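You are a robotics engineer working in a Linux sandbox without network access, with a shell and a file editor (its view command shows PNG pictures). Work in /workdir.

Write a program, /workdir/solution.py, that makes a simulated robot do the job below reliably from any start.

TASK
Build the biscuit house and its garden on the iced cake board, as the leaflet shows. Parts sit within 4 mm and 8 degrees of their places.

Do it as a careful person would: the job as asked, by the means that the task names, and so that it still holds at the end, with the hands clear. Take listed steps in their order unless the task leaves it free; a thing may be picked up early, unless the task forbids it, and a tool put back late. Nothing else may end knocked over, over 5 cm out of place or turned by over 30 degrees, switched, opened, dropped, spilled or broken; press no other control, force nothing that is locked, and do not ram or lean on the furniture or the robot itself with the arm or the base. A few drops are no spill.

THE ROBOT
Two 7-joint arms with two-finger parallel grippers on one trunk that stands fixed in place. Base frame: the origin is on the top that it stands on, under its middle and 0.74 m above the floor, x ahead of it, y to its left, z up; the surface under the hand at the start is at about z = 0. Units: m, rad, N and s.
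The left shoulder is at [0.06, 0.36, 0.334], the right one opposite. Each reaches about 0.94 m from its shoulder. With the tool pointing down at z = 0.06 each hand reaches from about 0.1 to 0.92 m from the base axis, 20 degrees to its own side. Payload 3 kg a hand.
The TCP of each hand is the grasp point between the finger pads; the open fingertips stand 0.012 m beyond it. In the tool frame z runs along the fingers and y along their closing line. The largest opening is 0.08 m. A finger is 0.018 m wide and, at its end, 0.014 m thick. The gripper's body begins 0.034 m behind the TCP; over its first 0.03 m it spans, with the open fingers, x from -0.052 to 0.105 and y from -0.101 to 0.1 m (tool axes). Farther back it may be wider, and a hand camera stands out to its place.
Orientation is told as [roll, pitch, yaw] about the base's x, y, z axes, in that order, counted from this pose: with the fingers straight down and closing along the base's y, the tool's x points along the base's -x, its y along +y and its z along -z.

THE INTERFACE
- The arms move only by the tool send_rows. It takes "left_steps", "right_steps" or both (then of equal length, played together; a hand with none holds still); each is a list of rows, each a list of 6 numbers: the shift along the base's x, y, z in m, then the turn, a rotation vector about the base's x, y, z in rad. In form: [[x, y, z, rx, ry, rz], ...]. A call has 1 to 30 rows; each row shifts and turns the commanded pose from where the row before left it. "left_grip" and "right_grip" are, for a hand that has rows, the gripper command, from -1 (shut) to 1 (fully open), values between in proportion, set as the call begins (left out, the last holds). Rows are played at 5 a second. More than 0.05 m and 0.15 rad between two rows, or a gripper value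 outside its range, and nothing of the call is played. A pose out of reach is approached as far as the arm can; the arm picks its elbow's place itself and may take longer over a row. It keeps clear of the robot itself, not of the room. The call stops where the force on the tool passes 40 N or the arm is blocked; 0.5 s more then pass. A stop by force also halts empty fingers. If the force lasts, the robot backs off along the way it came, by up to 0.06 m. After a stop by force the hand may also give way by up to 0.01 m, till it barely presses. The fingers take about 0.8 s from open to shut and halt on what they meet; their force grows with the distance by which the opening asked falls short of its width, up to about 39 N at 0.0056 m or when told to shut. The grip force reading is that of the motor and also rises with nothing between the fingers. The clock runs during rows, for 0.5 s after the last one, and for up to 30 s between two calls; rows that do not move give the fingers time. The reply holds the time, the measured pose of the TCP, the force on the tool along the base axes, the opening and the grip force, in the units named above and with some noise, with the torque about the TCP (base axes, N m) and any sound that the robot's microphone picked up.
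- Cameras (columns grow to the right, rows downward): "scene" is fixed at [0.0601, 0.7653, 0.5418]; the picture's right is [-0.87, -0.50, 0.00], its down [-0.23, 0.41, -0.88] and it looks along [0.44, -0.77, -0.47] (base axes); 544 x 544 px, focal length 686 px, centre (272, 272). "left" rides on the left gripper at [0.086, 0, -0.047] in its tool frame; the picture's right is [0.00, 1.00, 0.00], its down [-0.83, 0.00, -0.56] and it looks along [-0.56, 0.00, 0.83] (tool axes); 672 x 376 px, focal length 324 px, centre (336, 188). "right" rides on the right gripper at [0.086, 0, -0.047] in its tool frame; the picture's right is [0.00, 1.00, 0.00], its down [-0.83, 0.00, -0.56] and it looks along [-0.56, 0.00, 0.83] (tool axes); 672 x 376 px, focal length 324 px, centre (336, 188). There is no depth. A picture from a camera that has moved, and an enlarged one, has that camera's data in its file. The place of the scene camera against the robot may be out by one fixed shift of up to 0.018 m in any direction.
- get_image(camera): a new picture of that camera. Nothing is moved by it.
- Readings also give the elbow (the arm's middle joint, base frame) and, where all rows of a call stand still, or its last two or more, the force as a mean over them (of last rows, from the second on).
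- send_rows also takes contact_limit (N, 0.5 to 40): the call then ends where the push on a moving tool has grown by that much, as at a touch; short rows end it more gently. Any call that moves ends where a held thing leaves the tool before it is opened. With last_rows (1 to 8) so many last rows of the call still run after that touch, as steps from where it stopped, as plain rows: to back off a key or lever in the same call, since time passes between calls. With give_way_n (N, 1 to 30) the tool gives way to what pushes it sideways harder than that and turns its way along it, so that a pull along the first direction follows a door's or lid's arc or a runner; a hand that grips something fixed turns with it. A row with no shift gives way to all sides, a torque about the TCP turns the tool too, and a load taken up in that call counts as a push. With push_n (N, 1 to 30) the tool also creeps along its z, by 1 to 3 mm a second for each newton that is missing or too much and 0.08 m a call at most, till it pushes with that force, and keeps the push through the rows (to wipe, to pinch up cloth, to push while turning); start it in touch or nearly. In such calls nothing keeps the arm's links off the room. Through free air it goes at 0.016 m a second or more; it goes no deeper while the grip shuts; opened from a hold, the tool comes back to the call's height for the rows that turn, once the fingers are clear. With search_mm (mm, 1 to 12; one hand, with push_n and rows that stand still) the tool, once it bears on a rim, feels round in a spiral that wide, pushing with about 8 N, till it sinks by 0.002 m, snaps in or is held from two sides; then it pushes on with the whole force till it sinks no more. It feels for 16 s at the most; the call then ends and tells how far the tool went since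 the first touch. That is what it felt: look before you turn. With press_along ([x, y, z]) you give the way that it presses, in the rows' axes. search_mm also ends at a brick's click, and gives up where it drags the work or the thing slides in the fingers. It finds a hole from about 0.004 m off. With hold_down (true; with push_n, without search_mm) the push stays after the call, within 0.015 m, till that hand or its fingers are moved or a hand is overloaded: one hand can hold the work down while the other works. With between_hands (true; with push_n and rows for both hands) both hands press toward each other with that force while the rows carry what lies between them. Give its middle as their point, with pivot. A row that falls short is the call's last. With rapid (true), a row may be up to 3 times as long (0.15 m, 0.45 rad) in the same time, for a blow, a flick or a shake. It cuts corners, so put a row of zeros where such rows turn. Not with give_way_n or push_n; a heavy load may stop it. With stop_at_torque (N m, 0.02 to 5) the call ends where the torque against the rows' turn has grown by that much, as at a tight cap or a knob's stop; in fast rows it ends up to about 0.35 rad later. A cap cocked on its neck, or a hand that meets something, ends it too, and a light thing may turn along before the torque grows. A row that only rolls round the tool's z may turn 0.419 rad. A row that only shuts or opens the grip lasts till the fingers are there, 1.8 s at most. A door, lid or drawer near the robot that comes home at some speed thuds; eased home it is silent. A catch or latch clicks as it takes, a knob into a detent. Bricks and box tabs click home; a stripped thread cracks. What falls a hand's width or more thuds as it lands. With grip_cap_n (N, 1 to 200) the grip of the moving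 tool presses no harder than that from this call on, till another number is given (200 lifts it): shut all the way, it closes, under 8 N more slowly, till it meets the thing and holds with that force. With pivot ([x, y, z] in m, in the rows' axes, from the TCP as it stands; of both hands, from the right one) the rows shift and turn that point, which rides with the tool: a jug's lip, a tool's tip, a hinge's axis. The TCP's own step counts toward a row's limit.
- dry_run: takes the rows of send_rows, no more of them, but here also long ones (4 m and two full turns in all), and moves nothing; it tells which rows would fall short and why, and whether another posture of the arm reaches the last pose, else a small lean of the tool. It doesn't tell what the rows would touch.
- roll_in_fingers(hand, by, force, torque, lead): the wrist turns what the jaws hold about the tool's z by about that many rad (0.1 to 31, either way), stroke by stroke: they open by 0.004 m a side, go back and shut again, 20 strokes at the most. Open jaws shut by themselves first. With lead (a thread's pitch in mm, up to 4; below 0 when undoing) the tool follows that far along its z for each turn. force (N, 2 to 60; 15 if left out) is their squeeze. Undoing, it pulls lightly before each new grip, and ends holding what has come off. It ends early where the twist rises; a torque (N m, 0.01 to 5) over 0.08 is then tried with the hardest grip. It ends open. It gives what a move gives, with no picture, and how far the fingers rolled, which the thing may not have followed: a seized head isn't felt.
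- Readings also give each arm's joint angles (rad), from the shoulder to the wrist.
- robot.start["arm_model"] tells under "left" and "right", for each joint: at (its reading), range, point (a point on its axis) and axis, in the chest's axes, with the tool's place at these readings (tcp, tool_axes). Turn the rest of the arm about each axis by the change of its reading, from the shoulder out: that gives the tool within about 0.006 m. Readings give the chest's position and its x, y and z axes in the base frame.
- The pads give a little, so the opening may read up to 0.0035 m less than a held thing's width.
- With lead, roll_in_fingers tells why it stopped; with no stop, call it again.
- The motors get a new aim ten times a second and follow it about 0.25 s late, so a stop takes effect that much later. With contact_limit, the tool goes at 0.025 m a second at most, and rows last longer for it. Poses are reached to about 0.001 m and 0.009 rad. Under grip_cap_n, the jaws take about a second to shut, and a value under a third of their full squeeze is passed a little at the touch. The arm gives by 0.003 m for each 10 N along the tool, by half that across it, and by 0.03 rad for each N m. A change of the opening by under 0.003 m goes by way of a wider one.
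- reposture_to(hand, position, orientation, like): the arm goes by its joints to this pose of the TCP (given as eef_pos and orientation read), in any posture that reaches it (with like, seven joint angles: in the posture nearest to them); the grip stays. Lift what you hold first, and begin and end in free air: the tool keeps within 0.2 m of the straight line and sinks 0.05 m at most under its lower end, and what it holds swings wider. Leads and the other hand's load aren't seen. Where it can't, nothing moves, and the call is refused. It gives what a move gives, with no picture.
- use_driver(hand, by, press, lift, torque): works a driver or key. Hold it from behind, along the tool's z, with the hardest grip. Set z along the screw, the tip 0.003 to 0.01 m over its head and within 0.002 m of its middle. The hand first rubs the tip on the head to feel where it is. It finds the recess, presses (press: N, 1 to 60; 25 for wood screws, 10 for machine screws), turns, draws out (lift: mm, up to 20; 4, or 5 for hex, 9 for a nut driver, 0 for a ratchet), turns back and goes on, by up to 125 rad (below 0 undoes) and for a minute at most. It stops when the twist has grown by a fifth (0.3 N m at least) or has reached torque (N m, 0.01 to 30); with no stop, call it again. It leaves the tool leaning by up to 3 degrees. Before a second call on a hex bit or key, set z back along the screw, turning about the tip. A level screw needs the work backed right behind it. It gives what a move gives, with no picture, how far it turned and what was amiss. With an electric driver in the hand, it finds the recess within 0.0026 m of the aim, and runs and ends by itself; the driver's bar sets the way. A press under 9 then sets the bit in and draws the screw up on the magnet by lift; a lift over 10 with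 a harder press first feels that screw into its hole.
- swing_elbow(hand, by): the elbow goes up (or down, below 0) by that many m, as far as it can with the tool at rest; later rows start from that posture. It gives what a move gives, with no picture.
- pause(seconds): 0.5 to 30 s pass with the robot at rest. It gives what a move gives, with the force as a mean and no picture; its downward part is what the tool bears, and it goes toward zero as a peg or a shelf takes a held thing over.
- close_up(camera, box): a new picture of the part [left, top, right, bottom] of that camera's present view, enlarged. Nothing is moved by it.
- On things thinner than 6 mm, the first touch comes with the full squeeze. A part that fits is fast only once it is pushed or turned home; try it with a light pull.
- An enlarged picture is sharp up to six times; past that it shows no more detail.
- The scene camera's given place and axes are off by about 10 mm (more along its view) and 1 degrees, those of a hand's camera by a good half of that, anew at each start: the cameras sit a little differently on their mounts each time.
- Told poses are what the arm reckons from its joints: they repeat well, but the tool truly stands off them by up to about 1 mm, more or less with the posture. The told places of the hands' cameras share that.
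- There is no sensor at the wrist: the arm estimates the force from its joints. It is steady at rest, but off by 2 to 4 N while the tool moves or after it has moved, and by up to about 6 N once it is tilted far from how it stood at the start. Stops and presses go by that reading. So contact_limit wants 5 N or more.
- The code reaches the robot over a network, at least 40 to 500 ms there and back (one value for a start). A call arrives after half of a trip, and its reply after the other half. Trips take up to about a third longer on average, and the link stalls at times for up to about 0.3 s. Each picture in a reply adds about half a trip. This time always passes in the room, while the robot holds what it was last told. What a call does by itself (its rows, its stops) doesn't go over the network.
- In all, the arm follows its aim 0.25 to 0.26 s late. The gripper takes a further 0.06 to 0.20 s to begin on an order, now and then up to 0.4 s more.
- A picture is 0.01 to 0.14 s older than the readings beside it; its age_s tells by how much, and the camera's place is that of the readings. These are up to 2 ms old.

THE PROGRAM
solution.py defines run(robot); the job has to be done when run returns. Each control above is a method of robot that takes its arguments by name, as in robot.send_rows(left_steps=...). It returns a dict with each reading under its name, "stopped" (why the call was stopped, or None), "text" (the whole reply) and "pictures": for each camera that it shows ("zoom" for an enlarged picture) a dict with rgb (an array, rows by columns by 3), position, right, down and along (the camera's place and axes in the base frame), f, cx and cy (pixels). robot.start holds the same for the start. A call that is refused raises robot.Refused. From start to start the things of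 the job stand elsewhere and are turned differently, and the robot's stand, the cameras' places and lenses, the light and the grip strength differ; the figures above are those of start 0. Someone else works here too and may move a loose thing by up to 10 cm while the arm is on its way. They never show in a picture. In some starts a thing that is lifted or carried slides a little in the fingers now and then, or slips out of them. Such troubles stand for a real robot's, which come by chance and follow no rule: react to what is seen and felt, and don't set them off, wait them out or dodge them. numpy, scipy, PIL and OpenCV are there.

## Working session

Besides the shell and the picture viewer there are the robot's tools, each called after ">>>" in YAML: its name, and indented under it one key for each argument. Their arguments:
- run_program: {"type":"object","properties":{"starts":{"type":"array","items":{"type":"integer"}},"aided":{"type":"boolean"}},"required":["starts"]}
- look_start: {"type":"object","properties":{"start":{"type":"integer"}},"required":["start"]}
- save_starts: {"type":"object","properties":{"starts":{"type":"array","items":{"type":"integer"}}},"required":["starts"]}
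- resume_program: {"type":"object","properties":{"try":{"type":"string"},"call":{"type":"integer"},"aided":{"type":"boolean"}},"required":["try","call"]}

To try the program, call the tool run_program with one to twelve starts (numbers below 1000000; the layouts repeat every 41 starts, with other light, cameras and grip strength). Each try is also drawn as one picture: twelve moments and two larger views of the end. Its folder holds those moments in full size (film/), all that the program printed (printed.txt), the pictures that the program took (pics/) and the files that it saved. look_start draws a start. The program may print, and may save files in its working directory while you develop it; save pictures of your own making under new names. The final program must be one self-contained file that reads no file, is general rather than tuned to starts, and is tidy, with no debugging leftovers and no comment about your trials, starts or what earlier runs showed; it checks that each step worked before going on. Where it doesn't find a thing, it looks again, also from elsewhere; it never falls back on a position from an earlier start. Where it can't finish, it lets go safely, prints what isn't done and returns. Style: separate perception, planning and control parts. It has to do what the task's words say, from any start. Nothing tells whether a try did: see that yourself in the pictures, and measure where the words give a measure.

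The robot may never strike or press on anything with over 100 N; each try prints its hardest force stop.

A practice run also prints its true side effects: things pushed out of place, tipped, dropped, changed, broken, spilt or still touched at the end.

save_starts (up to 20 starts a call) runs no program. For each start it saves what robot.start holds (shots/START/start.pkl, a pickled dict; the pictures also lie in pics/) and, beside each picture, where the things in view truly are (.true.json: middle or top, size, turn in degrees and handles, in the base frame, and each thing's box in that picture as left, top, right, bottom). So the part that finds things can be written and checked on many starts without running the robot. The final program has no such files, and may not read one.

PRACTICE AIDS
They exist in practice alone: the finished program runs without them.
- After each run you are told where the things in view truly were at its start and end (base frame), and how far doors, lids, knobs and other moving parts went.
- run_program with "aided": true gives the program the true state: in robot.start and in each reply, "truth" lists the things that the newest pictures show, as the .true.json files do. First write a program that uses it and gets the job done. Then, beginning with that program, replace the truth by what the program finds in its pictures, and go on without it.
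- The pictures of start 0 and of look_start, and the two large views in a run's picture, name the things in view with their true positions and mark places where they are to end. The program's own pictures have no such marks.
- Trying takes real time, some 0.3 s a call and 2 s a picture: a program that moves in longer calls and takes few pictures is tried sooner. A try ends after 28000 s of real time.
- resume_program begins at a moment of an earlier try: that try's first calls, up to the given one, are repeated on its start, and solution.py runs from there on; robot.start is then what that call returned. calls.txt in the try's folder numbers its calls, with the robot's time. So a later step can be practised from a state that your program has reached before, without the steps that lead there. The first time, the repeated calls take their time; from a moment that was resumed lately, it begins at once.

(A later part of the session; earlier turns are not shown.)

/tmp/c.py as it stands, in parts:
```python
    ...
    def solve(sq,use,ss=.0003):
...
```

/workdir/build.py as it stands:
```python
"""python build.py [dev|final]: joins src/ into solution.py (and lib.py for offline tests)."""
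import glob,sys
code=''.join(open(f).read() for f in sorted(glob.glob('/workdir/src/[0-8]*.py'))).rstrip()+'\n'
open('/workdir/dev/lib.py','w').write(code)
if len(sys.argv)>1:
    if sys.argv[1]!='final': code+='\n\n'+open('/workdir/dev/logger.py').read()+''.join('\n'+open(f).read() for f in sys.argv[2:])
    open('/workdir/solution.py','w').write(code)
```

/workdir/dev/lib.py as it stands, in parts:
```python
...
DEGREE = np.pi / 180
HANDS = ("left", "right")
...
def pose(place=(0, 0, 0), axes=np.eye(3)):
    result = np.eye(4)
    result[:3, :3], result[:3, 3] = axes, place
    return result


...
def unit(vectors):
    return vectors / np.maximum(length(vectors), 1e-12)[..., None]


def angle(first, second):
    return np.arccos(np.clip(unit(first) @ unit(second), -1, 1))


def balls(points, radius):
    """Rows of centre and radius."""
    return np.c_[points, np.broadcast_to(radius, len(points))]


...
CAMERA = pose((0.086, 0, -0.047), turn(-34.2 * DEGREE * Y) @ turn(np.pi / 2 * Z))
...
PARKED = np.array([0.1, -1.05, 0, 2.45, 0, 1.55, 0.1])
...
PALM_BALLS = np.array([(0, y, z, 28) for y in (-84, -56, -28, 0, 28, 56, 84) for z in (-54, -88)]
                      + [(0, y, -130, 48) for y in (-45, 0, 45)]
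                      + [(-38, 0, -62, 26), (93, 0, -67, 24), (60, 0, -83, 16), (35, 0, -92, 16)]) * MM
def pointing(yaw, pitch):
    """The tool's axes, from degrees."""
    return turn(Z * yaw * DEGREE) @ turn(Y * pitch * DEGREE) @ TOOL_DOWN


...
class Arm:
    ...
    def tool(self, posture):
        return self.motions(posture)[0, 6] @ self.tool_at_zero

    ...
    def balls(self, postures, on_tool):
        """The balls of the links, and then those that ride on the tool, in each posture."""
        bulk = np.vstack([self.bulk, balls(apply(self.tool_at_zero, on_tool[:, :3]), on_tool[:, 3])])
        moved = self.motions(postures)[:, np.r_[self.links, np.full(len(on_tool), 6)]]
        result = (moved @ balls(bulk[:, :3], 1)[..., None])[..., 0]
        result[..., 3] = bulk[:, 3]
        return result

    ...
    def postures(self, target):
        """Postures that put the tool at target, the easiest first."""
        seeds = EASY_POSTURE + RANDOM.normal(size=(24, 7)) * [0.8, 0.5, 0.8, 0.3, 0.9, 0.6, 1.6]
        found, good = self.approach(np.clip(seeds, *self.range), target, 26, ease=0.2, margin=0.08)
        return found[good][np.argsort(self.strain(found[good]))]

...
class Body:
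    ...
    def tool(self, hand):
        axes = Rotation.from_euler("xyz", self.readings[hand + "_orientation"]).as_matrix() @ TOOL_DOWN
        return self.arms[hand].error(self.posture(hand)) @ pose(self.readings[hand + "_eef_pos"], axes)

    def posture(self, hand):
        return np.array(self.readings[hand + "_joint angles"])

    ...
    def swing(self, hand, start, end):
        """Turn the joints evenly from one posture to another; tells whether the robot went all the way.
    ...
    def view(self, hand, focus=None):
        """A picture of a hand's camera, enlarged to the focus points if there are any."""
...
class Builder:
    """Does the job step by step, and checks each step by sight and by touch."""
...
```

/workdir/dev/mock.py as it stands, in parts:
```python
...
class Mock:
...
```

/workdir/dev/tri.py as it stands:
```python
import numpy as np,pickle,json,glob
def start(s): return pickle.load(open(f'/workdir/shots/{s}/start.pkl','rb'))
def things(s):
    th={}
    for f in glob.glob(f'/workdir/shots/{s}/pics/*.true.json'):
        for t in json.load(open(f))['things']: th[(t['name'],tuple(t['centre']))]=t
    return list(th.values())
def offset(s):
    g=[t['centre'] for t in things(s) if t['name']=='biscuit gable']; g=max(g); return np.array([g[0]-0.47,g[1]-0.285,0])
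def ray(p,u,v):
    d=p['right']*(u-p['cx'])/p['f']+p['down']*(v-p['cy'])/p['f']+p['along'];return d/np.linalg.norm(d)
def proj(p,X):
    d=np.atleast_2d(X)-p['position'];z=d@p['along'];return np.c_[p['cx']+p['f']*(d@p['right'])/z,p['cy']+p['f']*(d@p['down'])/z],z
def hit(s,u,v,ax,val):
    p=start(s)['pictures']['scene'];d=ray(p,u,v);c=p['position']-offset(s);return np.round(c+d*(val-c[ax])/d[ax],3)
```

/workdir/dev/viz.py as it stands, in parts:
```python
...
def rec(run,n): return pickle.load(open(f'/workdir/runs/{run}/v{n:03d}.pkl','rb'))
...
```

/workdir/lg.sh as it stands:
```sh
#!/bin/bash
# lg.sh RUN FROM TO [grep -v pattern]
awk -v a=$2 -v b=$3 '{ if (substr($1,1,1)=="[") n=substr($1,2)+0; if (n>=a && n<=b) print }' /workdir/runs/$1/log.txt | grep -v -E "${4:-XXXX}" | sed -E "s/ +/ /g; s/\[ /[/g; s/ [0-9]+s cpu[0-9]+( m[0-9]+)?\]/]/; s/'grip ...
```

>>> run_program:
  starts: [7,21,28,35,38,39,25]
  aided: true

```text
start 7: the program ran to its end; ended at 1199 s after 606 calls; force stops 0; side effects: none; picture: runs/023_start7/film.png
truly, at the start (base frame, m): biscuit wall middle [0.24, 0.285, 0.039], turned -90.0 degrees; biscuit roof middle [0.332, 0.285, 0.045], turned -90.0 degrees; biscuit gable middle [0.424, 0.285, 0.06], turned -90.0 degrees; biscuit fence middle [0.36, -0.24, 0.027], turned -90.0 degrees; short tree half middle [0.415, -0.24, 0.034], turned -90.0 degrees; tall tree half middle [0.47, -0.24, 0.048], turned -90.0 degrees; biscuit wall middle [0.286, 0.285, 0.039], turned -90.0 degrees; biscuit roof middle [0.378, 0.285, 0.045], turned -90.0 degrees; biscuit gable middle [0.47, 0.285, 0.06], turned -90.0 degrees; biscuit fence middle [0.36, -0.345, 0.027], turned -90.0 degrees; short tree half middle [0.415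, -0.345, 0.034], turned -90.0 degrees; tall tree half middle [0.47, -0.345, 0.048], turned -90.0 degrees; biscuit door middle [0.305, -0.24, 0.032], turned -90.0 degrees; biscuit chimney middle [0.192, -0.266, 0.021], turned -82.0 degrees; yellow gumdrop middle [0.55, -0.24, 0.009], turned -82.0 degrees; purple gumdrop middle [0.169, -0.139, 0.01], turned 49.0 degrees
truly, at the end (base frame, m): biscuit wall middle [0.391, 0.095, 0.052], turned -179.0 degrees; biscuit roof middle [0.391, 0.025, 0.101], turned 0.0 degrees; biscuit gable middle [0.435, 0.055, 0.073], turned 90.0 degrees; biscuit fence middle [0.257, 0.001, 0.04], turned -90.0 degrees; short tree half middle [0.424, -0.07, 0.047], turned 90.0 degrees; tall tree half middle [0.351, -0.119, 0.061], turned 179.0 degrees; biscuit wall middle [0.391, 0.014, 0.052], turned -180.0 degrees; biscuit roof middle [0.39, 0.085, 0.101], turned 0.0 degrees; biscuit gable middle [0.347, 0.055, 0.073], turned -90.0 degrees; biscuit fence middle [0.258, 0.11, 0.04], turned -90.0 degrees; short tree half middle [0.351, -0.121, 0.047], turned -89.0 degrees; tall tree half middle [0.423, -0.07, 0.061], turned 0.0 degrees; biscuit door middle [0.326, 0.055, 0.045], turned 90.0 degrees; biscuit chimney middle [0.389, 0.055, 0.138], turned 90.0 degrees; yellow gumdrop middle [0.32, -0.045, 0.033], turned 5.0 degrees; purple gumdrop middle [0.269, -0.083, 0.033], turned -26.0 degrees
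At the short tree half: it slipped out of the fingers.
At the fence: the fingers did not get round it.
The house and its garden are built.
calls 568 views 144 clock 1199.3 cpu 120 MB 440

start 21: the program ran to its end; ended at 1735 s after 704 calls; force stops 0; side effects: none; picture: runs/023_start21/film.png
truly, at the start (base frame, m): biscuit wall middle [0.24, 0.085, 0.039], turned -90.0 degrees; biscuit roof middle [0.332, 0.085, 0.045], turned -90.0 degrees; biscuit gable middle [0.424, 0.085, 0.06], turned -90.0 degrees; biscuit fence middle [0.36, -0.44, 0.027], turned -90.0 degrees; short tree half middle [0.415, -0.44, 0.034], turned -90.0 degrees; tall tree half middle [0.47, -0.44, 0.048], turned -90.0 degrees; biscuit wall middle [0.286, 0.085, 0.039], turned -90.0 degrees; biscuit roof middle [0.378, 0.085, 0.045], turned -90.0 degrees; biscuit gable middle [0.47, 0.085, 0.06], turned -90.0 degrees; biscuit fence middle [0.36, -0.545, 0.027], turned -90.0 degrees; short tree half middle [0.415, -0.545, 0.034], turned -90.0 degrees; tall tree half middle [0.47, -0.545, 0.048], turned -90.0 degrees; biscuit door middle [0.305, -0.44, 0.032], turned -90.0 degrees; biscuit chimney middle [0.183, -0.26, 0.021], turned 73.0 degrees; yellow gumdrop middle [0.521, -0.592, 0.01], turned 38.0 degrees; purple gumdrop middle [0.159, -0.531, 0.009], turned -93.0 degrees
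truly, at the end (base frame, m): biscuit wall middle [0.39, -0.105, 0.052], turned -180.0 degrees; biscuit roof middle [0.39, -0.115, 0.102], turned -180.0 degrees; biscuit gable middle [0.346, -0.146, 0.073], turned -90.0 degrees; biscuit fence middle [0.257, -0.089, 0.04], turned -89.0 degrees; short tree half middle [0.349, -0.32, 0.047], turned -89.0 degrees; tall tree half middle [0.423, -0.27, 0.061], turned 180.0 degrees; biscuit wall middle [0.391, -0.185, 0.052], turned -180.0 degrees; biscuit roof middle [0.39, -0.176, 0.101], turned 0.0 degrees; biscuit gable middle [0.434, -0.145, 0.073], turned -90.0 degrees; biscuit fence middle [0.257, -0.2, 0.04], turned 90.0 degrees; short tree half middle [0.423, -0.27, 0.047], turned -90.0 degrees; tall tree half middle [0.35, -0.32, 0.061], turned 180.0 degrees; biscuit door middle [0.326, -0.144, 0.045], turned 90.0 degrees; biscuit chimney middle [0.39, -0.145, 0.138], turned 90.0 degrees; yellow gumdrop middle [0.32, -0.245, 0.033], turned 143.0 degrees; purple gumdrop middle [0.27, -0.283, 0.033], turned 110.0 degrees
At the roof: it has slid in the fingers.
At the purple gumdrop: it slipped out of the fingers.
The house and its garden are built.
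calls 655 views 167 clock 1734.8 cpu 184 MB 575

start 28: the program ran to its end; ended at 1312 s after 601 calls; force stops 1, the hardest at 40 N; side effects: none; picture: runs/023_start28/film.png
truly, at the start (base frame, m): biscuit wall middle [0.24, 0.085, 0.039], turned -90.0 degrees; biscuit roof middle [0.332, 0.085, 0.045], turned -90.0 degrees; biscuit gable middle [0.424, 0.085, 0.06], turned -90.0 degrees; biscuit fence middle [0.36, -0.44, 0.027], turned -90.0 degrees; short tree half middle [0.415, -0.44, 0.034], turned -90.0 degrees; tall tree half middle [0.47, -0.44, 0.048], turned -90.0 degrees; biscuit wall middle [0.286, 0.085, 0.039], turned -90.0 degrees; biscuit roof middle [0.378, 0.085, 0.045], turned -90.0 degrees; biscuit gable middle [0.47, 0.085, 0.06], turned -90.0 degrees; biscuit fence middle [0.36, -0.545, 0.027], turned -90.0 degrees; short tree half middle [0.415, -0.545, 0.034], turned -90.0 degrees; tall tree half middle [0.47, -0.545, 0.048], turned -90.0 degrees; biscuit chimney middle [0.543, -0.522, 0.021], turned 82.0 degrees; yellow gumdrop middle [0.382, -0.655, 0.009], turned -152.0 degrees; purple gumdrop middle [0.259, -0.62, 0.01], turned 65.0 degrees; orange gumdrop middle [0.142, -0.53, 0.01], turned 117.0 degrees
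truly, at the end (base frame, m): biscuit wall middle [0.391, -0.104, 0.052], turned 180.0 degrees; biscuit roof middle [0.39, -0.114, 0.102], turned 180.0 degrees; biscuit gable middle [0.347, -0.144, 0.073], turned -90.0 degrees; biscuit fence middle [0.257, -0.09, 0.04], turned -90.0 degrees; short tree half middle [0.35, -0.32, 0.047], turned -90.0 degrees; tall tree half middle [0.423, -0.27, 0.061], turned 0.0 degrees; biscuit wall middle [0.391, -0.184, 0.052], turned 180.0 degrees; biscuit roof middle [0.391, -0.175, 0.101], turned 0.0 degrees; biscuit gable middle [0.434, -0.145, 0.073], turned -90.0 degrees; biscuit fence middle [0.258, -0.201, 0.04], turned 90.0 degrees; short tree half middle [0.423, -0.269, 0.047], turned 89.0 degrees; tall tree half middle [0.35, -0.319, 0.061], turned 180.0 degrees; biscuit door middle [0.326, -0.145, 0.045], turned 91.0 degrees; biscuit chimney middle [0.391, -0.144, 0.138], turned 90.0 degrees; yellow gumdrop middle [0.32, -0.245, 0.033], turned -109.0 degrees; purple gumdrop middle [0.272, -0.283, 0.033], turned 85.0 degrees
The house and its garden are built.
calls 560 views 143 clock 1312.0 cpu 150 MB 473

start 35: the program ran to its end; ended at 1177 s after 606 calls; force stops 0; side effects: none; picture: runs/023_start35/film.png
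truly, at the start (base frame, m): biscuit wall middle [0.24, 0.285, 0.039], turned -90.0 degrees; biscuit roof middle [0.332, 0.285, 0.045], turned -90.0 degrees; biscuit gable middle [0.424, 0.285, 0.06], turned -90.0 degrees; biscuit fence middle [0.36, -0.24, 0.027], turned -90.0 degrees; short tree half middle [0.415, -0.24, 0.034], turned -90.0 degrees; tall tree half middle [0.47, -0.24, 0.048], turned -90.0 degrees; biscuit wall middle [0.286, 0.285, 0.039], turned -90.0 degrees; biscuit roof middle [0.378, 0.285, 0.045], turned -90.0 degrees; biscuit gable middle [0.47, 0.285, 0.06], turned -90.0 degrees; biscuit fence middle [0.36, -0.345, 0.027], turned -90.0 degrees; short tree half middle [0.415, -0.345, 0.034], turned -90.0 degrees; tall tree half middle [0.47, -0.345, 0.048], turned -90.0 degrees; biscuit door middle [0.305, -0.24, 0.032], turned -90.0 degrees; biscuit chimney middle [0.258, -0.388, 0.031], turned -86.0 degrees; yellow gumdrop middle [0.512, -0.367, 0.01], turned 21.0 degrees; purple gumdrop middle [0.397, -0.456, 0.009], turned 22.0 degrees
truly, at the end (base frame, m): biscuit wall middle [0.39, 0.095, 0.052], turned 180.0 degrees; biscuit roof middle [0.39, 0.025, 0.101], turned 0.0 degrees; biscuit gable middle [0.434, 0.055, 0.073], turned 91.0 degrees; biscuit fence middle [0.257, 0.111, 0.04], turned -89.0 degrees; short tree half middle [0.423, -0.069, 0.047], turned -90.0 degrees; tall tree half middle [0.422, -0.07, 0.061], turned 0.0 degrees; biscuit wall middle [0.39, 0.015, 0.052], turned -180.0 degrees; biscuit roof middle [0.389, 0.085, 0.101], turned 0.0 degrees; biscuit gable middle [0.346, 0.054, 0.073], turned -89.0 degrees; biscuit fence middle [0.256, 0.0, 0.04], turned 90.0 degrees; short tree half middle [0.35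, -0.12, 0.047], turned -89.0 degrees; tall tree half middle [0.349, -0.12, 0.061], turned 179.0 degrees; biscuit door middle [0.325, 0.056, 0.045], turned 90.0 degrees; biscuit chimney middle [0.39, 0.055, 0.137], turned -90.0 degrees; yellow gumdrop middle [0.319, -0.046, 0.033], turned -47.0 degrees; purple gumdrop middle [0.269, -0.083, 0.033], turned 63.0 degrees
The house and its garden are built.
calls 568 views 149 clock 1177.4 cpu 128 MB 451

start 38: the program ran to its end; ended at 1258 s after 613 calls; force stops 0; side effects: none; picture: runs/023_start38/film.png
truly, at the start (base frame, m): biscuit wall middle [0.24, 0.285, 0.039], turned -90.0 degrees; biscuit roof middle [0.332, 0.285, 0.045], turned -90.0 degrees; biscuit gable middle [0.424, 0.285, 0.06], turned -90.0 degrees; biscuit fence middle [0.36, -0.24, 0.027], turned -90.0 degrees; short tree half middle [0.415, -0.24, 0.034], turned -90.0 degrees; tall tree half middle [0.47, -0.24, 0.048], turned -90.0 degrees; biscuit wall middle [0.286, 0.285, 0.039], turned -90.0 degrees; biscuit roof middle [0.378, 0.285, 0.045], turned -90.0 degrees; biscuit gable middle [0.47, 0.285, 0.06], turned -90.0 degrees; biscuit fence middle [0.36, -0.345, 0.027], turned -90.0 degrees; short tree half middle [0.415, -0.345, 0.034], turned -90.0 degrees; tall tree half middle [0.47, -0.345, 0.048], turned -90.0 degrees; biscuit door middle [0.305, -0.24, 0.032], turned -90.0 degrees; biscuit chimney middle [0.561, -0.314, 0.021], turned 55.0 degrees; yellow gumdrop middle [0.201, -0.087, 0.01], turned -155.0 degrees; purple gumdrop middle [0.433, -0.456, 0.009], turned -178.0 degrees
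truly, at the end (base frame, m): biscuit wall middle [0.39, 0.095, 0.052], turned 180.0 degrees; biscuit roof middle [0.389, 0.025, 0.101], turned 0.0 degrees; biscuit gable middle [0.435, 0.055, 0.073], turned 90.0 degrees; biscuit fence middle [0.257, 0.11, 0.04], turned -90.0 degrees; short tree half middle [0.424, -0.069, 0.047], turned 90.0 degrees; tall tree half middle [0.352, -0.12, 0.061], turned -180.0 degrees; biscuit wall middle [0.39, 0.015, 0.052], turned 180.0 degrees; biscuit roof middle [0.39, 0.085, 0.102], turned 180.0 degrees; biscuit gable middle [0.346, 0.055, 0.073], turned -90.0 degrees; biscuit fence middle [0.257, 0.001, 0.04], turned 90.0 degrees; short tree half middle [0.351, -0.119, 0.047], turned -90.0 degrees; tall tree half middle [0.423, -0.069, 0.061], turned -1.0 degrees; biscuit door middle [0.325, 0.054, 0.045], turned 90.0 degrees; biscuit chimney middle [0.391, 0.055, 0.138], turned 90.0 degrees; yellow gumdrop middle [0.32, -0.045, 0.033], turned -55.0 degrees; purple gumdrop middle [0.269, -0.083, 0.033], turned -31.0 degrees
The house and its garden are built.
calls 575 views 143 clock 1257.8 cpu 126 MB 442

start 39: the program ran to its end; ended at 1211 s after 586 calls; force stops 0; side effects: none; picture: runs/023_start39/film.png
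truly, at the start (base frame, m): biscuit wall middle [0.24, 0.285, 0.039], turned -90.0 degrees; biscuit roof middle [0.332, 0.285, 0.045], turned -90.0 degrees; biscuit gable middle [0.424, 0.285, 0.06], turned -90.0 degrees; biscuit fence middle [0.36, -0.24, 0.027], turned -90.0 degrees; short tree half middle [0.415, -0.24, 0.034], turned -90.0 degrees; tall tree half middle [0.47, -0.24, 0.048], turned -90.0 degrees; biscuit wall middle [0.286, 0.285, 0.039], turned -90.0 degrees; biscuit roof middle [0.378, 0.285, 0.045], turned -90.0 degrees; biscuit gable middle [0.47, 0.285, 0.06], turned -90.0 degrees; biscuit fence middle [0.36, -0.345, 0.027], turned -90.0 degrees; short tree half middle [0.415, -0.345, 0.034], turned -90.0 degrees; tall tree half middle [0.47, -0.345, 0.048], turned -90.0 degrees; biscuit door middle [0.305, -0.24, 0.032], turned -90.0 degrees; biscuit chimney middle [0.545, -0.217, 0.021], turned 8.0 degrees; yellow gumdrop middle [0.547, -0.262, 0.009], turned -86.0 degrees; purple gumdrop middle [0.356, -0.417, 0.01], turned -153.0 degrees
truly, at the end (base frame, m): biscuit wall middle [0.39, 0.095, 0.052], turned -180.0 degrees; biscuit roof middle [0.39, 0.025, 0.102], turned 0.0 degrees; biscuit gable middle [0.434, 0.055, 0.073], turned 90.0 degrees; biscuit fence middle [0.257, 0.111, 0.04], turned -90.0 degrees; short tree half middle [0.423, -0.069, 0.047], turned 91.0 degrees; tall tree half middle [0.424, -0.07, 0.061], turned 0.0 degrees; biscuit wall middle [0.39, 0.016, 0.052], turned -180.0 degrees; biscuit roof middle [0.39, 0.085, 0.102], turned 0.0 degrees; biscuit gable middle [0.346, 0.055, 0.073], turned -90.0 degrees; biscuit fence middle [0.257, 0.0, 0.04], turned 90.0 degrees; short tree half middle [0.35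, -0.12, 0.047], turned -90.0 degrees; tall tree half middle [0.351, -0.119, 0.061], turned 180.0 degrees; biscuit door middle [0.326, 0.055, 0.045], turned 90.0 degrees; biscuit chimney middle [0.39, 0.055, 0.138], turned -90.0 degrees; yellow gumdrop middle [0.32, -0.045, 0.033], turned -129.0 degrees; purple gumdrop middle [0.27, -0.083, 0.033], turned 118.0 degrees
At the roof: it has slid in the fingers.
At the short tree half: it has slid in the fingers.
The house and its garden are built.
calls 548 views 142 clock 1211.1 cpu 129 MB 456

start 25: the program ran to its end; ended at 1300 s after 592 calls; force stops 0; side effects: none; picture: runs/023_start25/film.png
truly, at the start (base frame, m): biscuit wall middle [0.24, 0.285, 0.039], turned -90.0 degrees; biscuit roof middle [0.332, 0.285, 0.045], turned -90.0 degrees; biscuit gable middle [0.424, 0.285, 0.06], turned -90.0 degrees; biscuit fence middle [0.36, -0.24, 0.027], turned -90.0 degrees; short tree half middle [0.415, -0.24, 0.034], turned -90.0 degrees; tall tree half middle [0.47, -0.24, 0.048], turned -90.0 degrees; biscuit wall middle [0.286, 0.285, 0.039], turned -90.0 degrees; biscuit roof middle [0.378, 0.285, 0.045], turned -90.0 degrees; biscuit gable middle [0.47, 0.285, 0.06], turned -90.0 degrees; biscuit fence middle [0.36, -0.345, 0.027], turned -90.0 degrees; short tree half middle [0.415, -0.345, 0.034], turned -90.0 degrees; tall tree half middle [0.47, -0.345, 0.048], turned -90.0 degrees; biscuit door middle [0.305, -0.24, 0.032], turned -90.0 degrees; biscuit chimney middle [0.261, -0.409, 0.025], turned -125.0 degrees; yellow gumdrop middle [0.169, -0.123, 0.01], turned 30.0 degrees; purple gumdrop middle [0.537, -0.377, 0.01], turned -160.0 degrees
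truly, at the end (base frame, m): biscuit wall middle [0.391, 0.095, 0.052], turned -180.0 degrees; biscuit roof middle [0.39, 0.025, 0.102], turned 0.0 degrees; biscuit gable middle [0.434, 0.055, 0.073], turned 90.0 degrees; biscuit fence middle [0.36, -0.24, 0.027], turned -90.0 degrees; short tree half middle [0.423, -0.069, 0.047], turned -90.0 degrees; tall tree half middle [0.47, -0.24, 0.048], turned -90.0 degrees; biscuit wall middle [0.39, 0.015, 0.052], turned -180.0 degrees; biscuit roof middle [0.39, 0.085, 0.101], turned 0.0 degrees; biscuit gable middle [0.347, 0.055, 0.073], turned -90.0 degrees; biscuit fence middle [0.36, -0.345, 0.027], turned -90.0 degrees; short tree half middle [0.407, -0.121, 0.031], turned 143.0 degrees; tall tree half middle [0.47, -0.345, 0.048], turned -90.0 degrees; biscuit door middle [0.326, 0.056, 0.045], turned 90.0 degrees; biscuit chimney middle [0.39, 0.055, 0.138], turned -90.0 degrees; yellow gumdrop middle [0.169, -0.123, 0.01], turned 30.0 degrees; purple gumdrop middle [0.537, -0.377, 0.01], turned -160.0 degrees
At the roof: there is no free route for the left arm.
At the short tree half: it slipped out of the fingers.
At the short tree half: the fingers did not get round it.
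At the short tree half: the fingers did not get round it.
At the short tree half: the fingers did not get round it.
At the short tree half: the fingers did not get round it.
At the short tree half: the fingers did not get round it.
At the short tree half: the fingers did not get round it.
At the short tree half: the fingers did not get round it.
At the short tree half: the fingers did not get round it.
At the short tree half: the fingers did not get round it.
Stopped: too many tries have failed.
Not in its place: short tree half, tall tree half, tall tree half, fence, fence, orange gumdrop, purple gumdrop, yellow gumdrop.
calls 560 views 139 clock 1300.0 cpu 182 MB 462
```

```bash
cd /workdir; grep -n "stopped" runs/023_start28/log.txt | grep -v "force on the tool changed" | cut -c1-420; grep -n "!! advance" runs/023_start{7,21,25,39}/log.txt | cut -c1-150
```

```text
576:[433 994s cpu98 m326]   repost right [-0.63 -0.65  0.03  1.82 -1.    0.79 -3.5 ] dq 0.23 [-108.8  -69.5  -65.7] w 0.0246 {'stopped': 'stopped (right hand): the force on the tool passed its limit at 40 N (the readings are from after the stop); the commanded pose is now the measured one', 'stops so far': '1, the hardest at 40 N', 'stopped (right hand)': 'the force on the tool passed its limit at 40 N (the readings 
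runs/023_start7/log.txt:400:[298 617s cpu62 m284] !! advance it slipped out of the fingers
runs/023_start7/log.txt:514:[384 808s cpu76 m284] !! advance the fingers did not get round it
runs/023_start21/log.txt:270:[191 491s cpu48 m335] !! advance it has slid in the fingers
runs/023_start21/log.txt:652:[493 1291s cpu129 m341] !! advance it slipped out of the fingers
runs/023_start25/log.txt:345:[250 538s cpu97 m285] !! advance there is no free route for the left arm
runs/023_start25/log.txt:470:[348 780s cpu117 m291] !! advance it slipped out of the fingers
runs/023_start25/log.txt:510:[376 847s cpu126 m297] !! advance the fingers did not get round it
runs/023_start25/log.txt:540:[399 904s cpu134 m297] !! advance the fingers did not get round it
runs/023_start25/log.txt:569:[421 957s cpu141 m297] !! advance the fingers did not get round it
runs/023_start25/log.txt:598:[443 1012s cpu148 m297] !! advance the fingers did not get round it
runs/023_start25/log.txt:627:[465 1067s cpu155 m297] !! advance the fingers did not get round it
runs/023_start25/log.txt:656:[487 1121s cpu162 m297] !! advance the fingers did not get round it
runs/023_start25/log.txt:685:[509 1173s cpu168 m297] !! advance the fingers did not get round it
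runs/023_start25/log.txt:716:[533 1234s cpu175 m297] !! advance the fingers did not get round it
runs/023_start25/log.txt:745:[555 1286s cpu181 m297] !! advance the fingers did not get round it
runs/023_start39/log.txt:269:[192 417s cpu42 m316] !! advance it has slid in the fingers
runs/023_start39/log.txt:383:[281 617s cpu64 m317] !! advance it has slid in the fingers
```

```bash
cd /workdir && ./lg.sh 023_start28 420 440 "XXX" 330 | sed 's/.stopped.: .stopped (right hand): the force on the tool passed.*/STOP/'; grep -n "40 N" runs/023_start28/log.txt | cut -c400-1500; sed -n '465,470p' runs/023_start28/calls.txt | cut -c1-400
```

```text
[420] rows right 4 [0. 0. 0. 0. 0. 0.] {cap: 15, 'right_grip': -0.38} -> [0.2732, -0.3306, 0.0425] [0.0, 0.515, 0.785] F [-0.4, 0.4, 0.2] w 0.0246 0.0 
[421] rows right 15 [24.7 24.7 60.7 0. 0. 0. ] -> [0.2979, -0.3065, 0.1031] [0.0, 0.515, 0.785] F [-0.6, -0.8, -1.1] w 0.0246 0.1 
[422] view 111 left f 1474 eye [0.363 0.01 0.255] along [-0.24 -0.88 -0.42]
[423] view 112 right f 923 eye [0.264 -0.348 0.195] along [0.06 0.07 -1. ]
[423] fit_resting orange gumdrop [270. -334.4 22.8] [-0. -0. 7.5] sup 1.00 n 65 rough 0.14 doubt 0.55
[423] >> advance purple gumdrop 2
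[424] repost left [0.1 -1.05 0. 2.45 0. 1.55 0.1 ] dq 0.01 [0.2 0.5 0.2] w 0.0126 
[425] repost right [0.31 -0.34 0.08 2.88 -0.28 1.07 -0.28] dq 0.01 [-0. 0.3 -0.2] w 0.0246 
[426] repost right [-0.22 -0.9 -0.31 2.89 -0. 0.92 -1.11] dq 0.01 [0.3 -0.4 0.4] w 0.0246 
[427] repost right [-0.66 -0.29 -0.39 2.89 0.05 1.46 -1.39] dq 0.01 [-0. -0.7 -0.7] w 0.0246 
[428] repost right [-0.78 -0.06 -0.4 2.71 0.31 0.68 -2.49] dq 0.09 [-0.1 -0.1 -0. ] w 0.0246 
[429] view 113 right f 1226 eye [0.172 -0.784 0.162] along [0.38 0.67 -0.64]
[430] repost right [-0.64 -0.62 -0.67 2.56 -0.11 1.28 -2.99] dq 0.01 [-0.3 -0.9 0.3] w 0.0246 
[431] repost right [-0.59 -1.18 -0.85 2.4 -0.51 1.89 -3.5 ] dq 0.03 [-0.1 -0.3 -0.8] w 0.0246 
[432] repost right [-0.6 -0.93 -0.41 2.11 -0.76 1.34 -3.49] dq 0.03 [0.2 -0.6 0.6] w 0.0246 
[433] repost right [-0.63 -0.65 0.03 1.82 -1. 0.79 -3.5 ] dq 0.23 [-108.8 -69.5 -65.7] w 0.0246 {STOP
[433] fit_resting purple gumdrop [259.6 -620.3 0.1] [0. -0. 1.2] sup 1.00 n 48 rough 0.16 doubt 0.84
[433] >> take right [259.6 -620.3 0.1] [0. -0. -5.4] grip [3. 0. 19.] tool [0. 15. -95.] q [-0.7 0.3 -0.2 2.7 0.7 0.4 0.1]
[434] rows right 4 [0. 0. 0. 0. 0. 0.] {cap: 15, 'right_grip': -0.15} -> [0.2469, -0.7107, 0.836] [1.203, 0.407, 3.11] F [2.2, 1.3, -1.7] w 0.0336 0.0 {'stops so far': '1, the hardest at 40 N'}
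[434] >> come_to right [259.4 -622.9 18.8] [0. 15. -95.] goal [259.6 -620.3 0.1] [0. -0. -5.4]
[435] repost right [-0.76 -0.99 -0.04 2.37 -0.41 1.05 -2. ] dq 0.01 [0.6 -0.1 0.3] w 0.0336 {'stops so far': '1, the hardest at 40 N'}
[436] repost right [-0.78 -0.02 -0.52 2.88 0.17 0.52 0.18] dq 0.05 [-0. -0.1 0. ] w 0.0336 {'stops so far': '1, the hardest at 40 N'}
[437] repost right [-0.61 0.08 -0.36 2.75 0.38 0.55 0.34] dq 0.05 [0.2 0.2 0.4] w 0.0336 {'stops so far': '1, the hardest at 40 N'}
[438] view 114 right f 863 eye [0.262 -0.565 0.159] along [-0.03 -0.34 -0.94]
[439] rows right 6 [0.4 6.5 -25.5 -0.3 -2.7 -1. ] -> [0.258, -0.6329, 0.0563] [-0.002, 0.264, -1.669] F [-1.6, -1.5, 0.2] w 0.0336 0.0 {'stops so far': '1, the hardest at 40 N'}
[440] rows right 22 [1.1 10.1 -37.5 -0.4 -2.7 -1.1] {lim: 7} -> [0.2606, -0.6226, 0.0188] [0.007, 0.262, -1.667] F [-0.7, -0.9, -0.4] w 0.0336 0.1 {'stops so far': '1, the hardest at 40 N'}
t 40 N (the readings are from after the stop); the commanded pose is now the measured one'}


































































































465 994.0 s reposture_to
466 1004.4 s send_rows
467 1007.5 s reposture_to
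468 1011.4 s reposture_to
469 1012.8 s reposture_to
470 1013.0 s dry_run
```

```bash
cd /workdir && ./lg.sh 023_start25 340 399 "view|repost" 220
```

```text
[344] rows right 6 [-0.3 -13.3 -23. 3.6 5. 4.7] -> [0.4141, -0.3232, 0.0829] [-0.007, 0.52, 1.574] F [1.7, 0.4, -0.4] w 0.0224 0.0 
[345] rows right 22 [0.2 -19.2 -33.9 -5.4 -3.6 -2.3] {lim: 7} -> [0.4143, -0.3435, 0.0498] [-0.012, 0.529, 1.564] F [1.8, -0.2, 0.0] w 0.0224 0.0 
[346] rows right 9 [0. 0. 0. 0. 0. 0.] {cap: 15, 'right_grip': -1.0} -> [0.4144, -0.3425, 0.0497] [-0.01, 0.527, 1.567] F [2.5, 1.7, -2.0] w 0.0051 14.8 
[347] rows right 12 [-0.7 0.1 59.3 1.6 -1. 3.3] -> [0.4133, -0.3424, 0.1086] [-0.01, 0.525, 1.567] F [1.9, 0.3, -0.8] w 0.0051 14.5 
[347] >> come_to right [350.1 -117.9 62.9] [0. 30. 90.] goal [350. -119.3 22.6] [0. 0. 89.9]
[348] !! come_to it slipped out of the fingers
[348] !! advance it slipped out of the fingers
[348] >> advance short tree half 1
[348] >> seek 
[356] fit_resting short tree half [418.5 -125.8 23.7] [-9.2 -4.9 13.2] sup 0.56 n 111 rough 0.67 doubt 1.15
[356] fit_resting short tree half [428.5 -102.2 34.5] [100.8 2.9 -40.1] sup 0.94 n 544 rough 0.20 doubt 0.75
[356] search short tree half [428.5 -102.2 34.5] [100.8 2.9 -40.1] sup 0.94 n 544 rough 0.20 doubt 0.75
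[360] fit_resting short tree half [428.1 -102.2 35.5] [102.2 1.8 -40.2] sup 1.00 n 251 rough 0.11 doubt 0.72
[360] >> take left [428.1 -102.2 35.5] [102.2 1.8 -40.2] grip [0. -11. 1.] tool [2. -12. 49.] q [1.3 0.7 -0.4 2. 0.1 0.6 1.8]
[361] rows left 4 [0. 0. 0. 0. 0. 0.] {cap: 15, 'left_grip': 0.8} -> [0.3151, 0.3348, 0.5227] [-0.022, -0.19, 0.007] F [1.8, -0.5, -1.7] w 0.0721 0.0 
[361] >> come_to left [426.3 -104.8 45.6] [2. -12. 49.] goal [428.1 -102.2 35.5] [102.2 1.8 -40.2]
[368] rows left 6 [1.4 3.9 -25.4 -2.5 -0.3 1.5] -> [0.4198, -0.1127, 0.0836] [0.034, -0.213, 0.861] F [0.7, -1.6, 2.7] w 0.0721 0.0 
[369] rows left 22 [5.4 6.9 -38. -2.5 -0.3 -0.5] {lim: 7} -> [0.4239, -0.1062, 0.0464] [0.024, -0.209, 0.862] F [0.6, -0.3, 1.8] w 0.0721 0.1 
[370] rows left 9 [0. 0. 0. 0. 0. 0.] {cap: 15, 'left_grip': -1.0} -> [0.4239, -0.1063, 0.0465] [0.024, -0.209, 0.862] F [1.0, -0.7, 1.2] w 0.0517 14.2 
[371] rows left 4 [0. 0. 0. 0. 0. 0.] {cap: 15, 'left_grip': 0.8} -> [0.4239, -0.1063, 0.0465] [0.024, -0.209, 0.862] F [1.1, -0.7, 0.5] w 0.0717 0.0 
[372] rows left 13 [-6.1 -11.3 62.6 0. 0. 0. ] -> [0.4179, -0.1183, 0.1093] [0.024, -0.209, 0.862] F [1.9, -0.9, -2.7] w 0.0717 0.0 
[376] fit_resting short tree half [427.3 -101.8 35.9] [102.3 1.6 -39.4] sup 1.00 n 268 rough 0.12 doubt 0.71
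[376] !! take the fingers did not get round it
[376] !! advance the fingers did not get round it
[376] >> advance short tree half 1
[383] fit_resting short tree half [426.9 -101.8 35.5] [102.1 1.8 -39.4] sup 1.00 n 256 rough 0.10 doubt 0.72
[383] >> take left [426.9 -101.8 35.5] [102.1 1.8 -39.4] grip [0. -7. 0.] tool [2. 3. 51.] q [0.8 0.6 0.1 2. 0. 0.5 1.7]
[384] rows left 4 [0. 0. 0. 0. 0. 0.] {cap: 15, 'left_grip': 0.8} -> [0.3161, 0.3348, 0.5231] [-0.016, -0.194, -0.002] F [0.7, -1.3, -0.1] w 0.0717 0.1 
[384] >> come_to left [425.9 -103.4 42.7] [2. 3. 51.] goal [426.9 -101.8 35.5] [102.1 1.8 -39.4]
[391] rows left 6 [-2.6 -1.5 -25.4 0.9 0. -3.7] -> [0.4275, -0.1033, 0.0826] [0.032, 0.053, 0.878] F [1.1, -3.1, 1.1] w 0.0717 0.1 
[392] rows left 23 [-2.6 -1.1 -39.6 1. -1.4 5.4] {lim: 7} -> [0.4247, -0.1039, 0.0434] [0.033, 0.052, 0.887] F [1.9, -0.3, -0.3] w 0.0717 0.1 
[393] rows left 9 [0. 0. 0. 0. 0. 0.] {cap: 15, 'left_grip': -1.0} -> [0.4247, -0.1038, 0.0434] [0.033, 0.052, 0.887] F [1.7, 0.4, -0.4] w 0.0517 14.1 
[394] rows left 4 [0. 0. 0. 0. 0. 0.] {cap: 15, 'left_grip': 0.8} -> [0.4247, -0.1038, 0.0433] [0.033, 0.052, 0.887] F [2.0, -0.4, 0.2] w 0.0717 0.0 
[395] rows left 13 [3.9 0.6 64.5 0. 0. 0. ] -> [0.4285, -0.103, 0.1081] [0.033, 0.052, 0.887] F [1.3, -1.7, -1.2] w 0.0717 0.0 
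[399] fit_resting short tree half [425.7 -101.1 35.2] [101.9 1.1 -38.5] sup 1.00 n 267 rough 0.09 doubt 0.84
[399] !! take the fingers did not get round it
[399] !! advance the fingers did not get round it
[399] >> advance short tree half 1
```

```bash
cd /workdir && ls runs/023_start28/film; cat dev/only.py | head -20; cat > dev/room.py <<'E'
from PIL import Image
import json
def run(robot):
    b=Builder(robot); body=b.body; k=0
    for hand in HANDS: body.swing(hand,body.posture(hand),PARKED)
    for hand,eye,bearing,dip in [('left',(.3,.35,.7),-90,-5),('left',(.6,.3,.7),-100,-5),('left',(.3,.35,.7),-40,-10),('left',(.35,.35,.7),20,-10),('left',(.35,.35,.7),80,-10),('right',(.3,-.2,.7),-90,-20),('right',(.3,-.2,.7),-140,-10)]:
        axes=pointing(bearing,dip-angle(CAMERA[:3,2],-X)/DEGREE); T=pose(eye-axes@CAMERA[:3,3],axes); q=body.arms[hand].postures(T)
        if not len(q): print('no',eye,bearing); continue
        body.swing(hand,body.posture(hand),q[0]); body.view(hand); body.swing(hand,body.posture(hand),PARKED)
E
python build.py dev dev/room.py; cat /tmp/s.py
```

```text
00_0s.png
01_34s.png
02_85s.png
03_143s.png
04_208s.png
05_297s.png
06_463s.png
07_643s.png
08_799s.png
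09_935s.png
10_1151s.png
11_1312s.png
Builder.open_places=lambda self:[p for p in self.world.steps[-1] if not self.is_filled(p)]
Builder.not_done=lambda self:[p.kind.name for p in self.world.steps[-1] if not self.sitting(p,ALLOWED)]
import sys; sys.path.insert(0,'/workdir/dev')
from viz import *
run=sys.argv[1]; ns=eval(sys.argv[2]); cols=int(sys.argv[3]); sc=float(sys.argv[4])
show([cv2.imdecode(rec(run,n)['picture']['rgb'],1) for n in ns],cols=cols,scale=sc)
```

>>> run_program:
  starts: [28]
  aided: true

```text
start 28: the program ran to its end; ended at 48 s after 28 calls; force stops 0; side effects: none; picture: runs/024_start28/film.png
truly, at the start (base frame, m): biscuit wall middle [0.24, 0.085, 0.039], turned -90.0 degrees; biscuit roof middle [0.332, 0.085, 0.045], turned -90.0 degrees; biscuit gable middle [0.424, 0.085, 0.06], turned -90.0 degrees; biscuit fence middle [0.36, -0.44, 0.027], turned -90.0 degrees; short tree half middle [0.415, -0.44, 0.034], turned -90.0 degrees; tall tree half middle [0.47, -0.44, 0.048], turned -90.0 degrees; biscuit wall middle [0.286, 0.085, 0.039], turned -90.0 degrees; biscuit roof middle [0.378, 0.085, 0.045], turned -90.0 degrees; biscuit gable middle [0.47, 0.085, 0.06], turned -90.0 degrees; biscuit fence middle [0.36, -0.545, 0.027], turned -90.0 degrees; short tree half middle [0.415, -0.545, 0.034], turned -90.0 degrees; tall tree half middle [0.47, -0.545, 0.048], turned -90.0 degrees; biscuit chimney middle [0.543, -0.522, 0.021], turned 82.0 degrees; yellow gumdrop middle [0.382, -0.655, 0.009], turned -152.0 degrees; purple gumdrop middle [0.259, -0.62, 0.01], turned 65.0 degrees; orange gumdrop middle [0.142, -0.53, 0.01], turned 117.0 degrees
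truly, at the end (base frame, m): biscuit wall middle [0.24, 0.085, 0.039], turned -90.0 degrees; biscuit roof middle [0.332, 0.085, 0.045], turned -90.0 degrees; biscuit gable middle [0.424, 0.085, 0.06], turned -90.0 degrees; biscuit fence middle [0.36, -0.44, 0.027], turned -90.0 degrees; short tree half middle [0.415, -0.44, 0.034], turned -90.0 degrees; tall tree half middle [0.47, -0.44, 0.048], turned -90.0 degrees; biscuit wall middle [0.286, 0.085, 0.039], turned -90.0 degrees; biscuit roof middle [0.378, 0.085, 0.045], turned -90.0 degrees; biscuit gable middle [0.47, 0.085, 0.06], turned -90.0 degrees; biscuit fence middle [0.36, -0.545, 0.027], turned -90.0 degrees; short tree half middle [0.415, -0.545, 0.034], turned -90.0 degrees; tall tree half middle [0.47, -0.545, 0.048], turned -90.0 degrees; biscuit door middle [0.305, -0.44, 0.032], turned -90.0 degrees; biscuit chimney middle [0.543, -0.522, 0.021], turned 82.0 degrees; yellow gumdrop middle [0.382, -0.655, 0.009], turned -152.0 degrees; purple gumdrop middle [0.259, -0.62, 0.01], turned 65.0 degrees
```

```bash
cd /workdir && python /tmp/s.py 024_start28 "range(7)" 2 1; grep view runs/024_start28/log.txt | cut -c1-120
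```

```text
[5 8s cpu1 m109]   view 0 left f 324 eye [0.3  0.35 0.7 ] along [ 0.   -1.    0.09]
[9 15s cpu1 m113]   view 1 left f 324 eye [0.6   0.3   0.699] along [-0.17 -0.98  0.09]
[13 22s cpu1 m111]   view 2 left f 324 eye [0.3  0.35 0.7 ] along [ 0.75 -0.63  0.17]
[16 26s cpu1 m113]   view 3 left f 324 eye [0.35 0.35 0.7 ] along [0.93 0.33 0.17]
[19 31s cpu1 m111]   view 4 left f 324 eye [0.35 0.35 0.7 ] along [0.17 0.97 0.18]
[22 36s cpu1 m113]   view 5 right f 324 eye [ 0.301 -0.2    0.7  ] along [-0.   -0.94  0.34]
[26 44s cpu1 m113]   view 6 right f 324 eye [ 0.301 -0.2    0.7  ] along [-0.75 -0.63  0.17]
```

View /tmp/a.png

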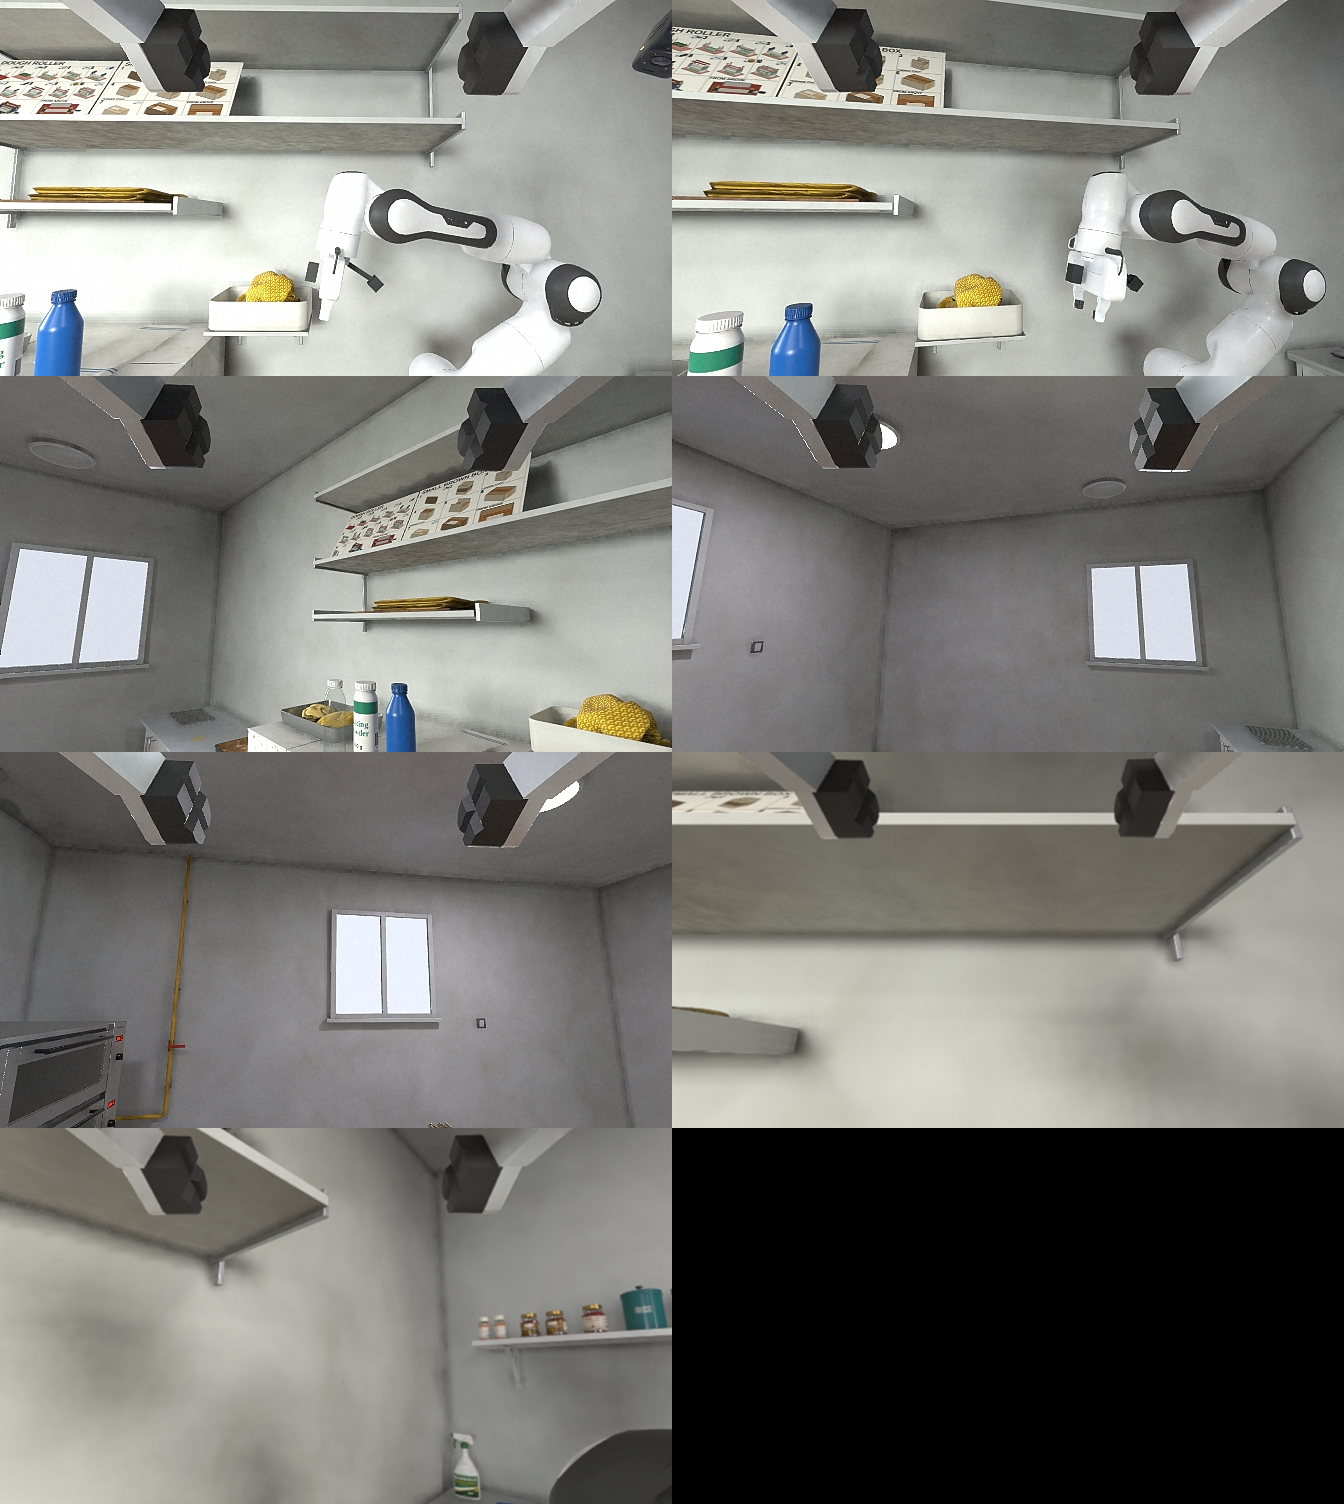

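```bash
cd /workdir && cat > /tmp/t.py <<'E'
import sys; sys.path.insert(0,'/workdir/dev')
from mock import *
def ray(n,u,v):
    p=rec('024_start28',n)['picture']; d=np.array(p['along'])+(u-p['cx'])/p['f']*np.array(p['right'])+(v-p['cy'])/p['f']*np.array(p['down']); return np.array(p['position']),unit(d)
def tr(*o):
    A=0;b=0
    for x in o:
        e,d=ray(*x); P=np.eye(3)-np.outer(d,d); A=A+P; b=b+P@e
    return np.linalg.solve(A,b)
B=np.array([.355,-.205,.0226])
for nm,o in dict(front=[(0,463,125),(1,506,131),(5,626,75)],back=[(0,432,166),(1,450,166),(5,506,207)],small=[(0,177,213),(1,226,213),(2,480,244)],bottle=[(0,63,291),(1,130,305),(2,400,308)],white=[(1,48,313),(2,366,306)]).items():
    p=tr(*o); print(nm,p.round(3),((p-B)*1e3).round())
print(ray(0,632,60),ray(0,660,77),ray(0,665,18))
m=Mock(28); a=m.arms['right']; q=np.array([-0.6,-0.93,-0.41,2.11,-0.76,1.34,-3.49])*.42+.58*np.array([-0.63,-0.65,0.03,1.82,-1.,0.79,-3.5]); print(a.tool(q)[:3,3]); bb=a.balls(q,PALM_BALLS)[0]; i=(bb[:,2]+bb[:,3]).argmax(); print(bb[i])
E
python /tmp/t.py
```

```text
front [ 0.863 -0.86   0.629] [ 508. -655.  607.]
back [ 0.616 -0.588  0.769] [ 261. -383.  746.]
small [0.431 0.302 0.718] [ 76. 507. 695.]
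bottle [0.398 0.282 0.739] [ 43. 487. 716.]
white [0.465 0.22  0.785] [110. 425. 763.]
(array([0.2999, 0.3504, 0.7004]), array([ 0.64635378, -0.73137727, -0.21751799])) (array([0.2999, 0.3504, 0.7004]), array([ 0.68618551, -0.70601797, -0.17518011])) (array([0.2999, 0.3504, 0.7004]), array([ 0.66736686, -0.6871097 , -0.28723115]))
[ 0.22948515 -0.71925557  0.82316383]
[ 0.20722039 -0.49188858  0.91167127  0.056     ]
```

View /workdir/runs/024_start28/film/05_22s.png

```text
The path /workdir/runs/024_start28/film/05_22s.png does not exist. Please provide a valid path.
```

```bash
cd /workdir && sed -i 's/^def ray(n,u,v):/def ray(n,u,v):\n    u,v=672-u,376-v/' /tmp/t.py && python /tmp/t.py; ls runs/024_start28/film; python - <<'E'
from PIL import Image
import glob
Image.open(sorted(glob.glob('/workdir/runs/024_start28/film/*'))[3]).save('/tmp/a.png')
E
```

```text
front [-0.04  -0.512  0.95 ] [-395. -307.  927.]
back [-0.062 -0.865  0.897] [-417. -660.  874.]
small [ 0.722 -0.507  0.707] [ 367. -302.  685.]
bottle [ 0.842 -0.311  0.551] [ 487. -106.  528.]
white [ 0.968 -0.319  0.539] [ 613. -114.  516.]
(array([0.2999, 0.3504, 0.7004]), array([-0.6463407 , -0.681581  ,  0.34306127])) (array([0.2999, 0.3504, 0.7004]), array([-0.68617122, -0.66408567,  0.29691629])) (array([0.2999, 0.3504, 0.7004]), array([-0.6673539 , -0.6257178 ,  0.40387623]))
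[ 0.22948515 -0.71925557  0.82316383]
[ 0.20722039 -0.49188858  0.91167127  0.056     ]
00_0s.png
01_6s.png
02_11s.png
03_11s.png
04_18s.png
05_24s.png
06_31s.png
07_36s.png
08_42s.png
09_42s.png
10_48s.png
11_48s.png
```

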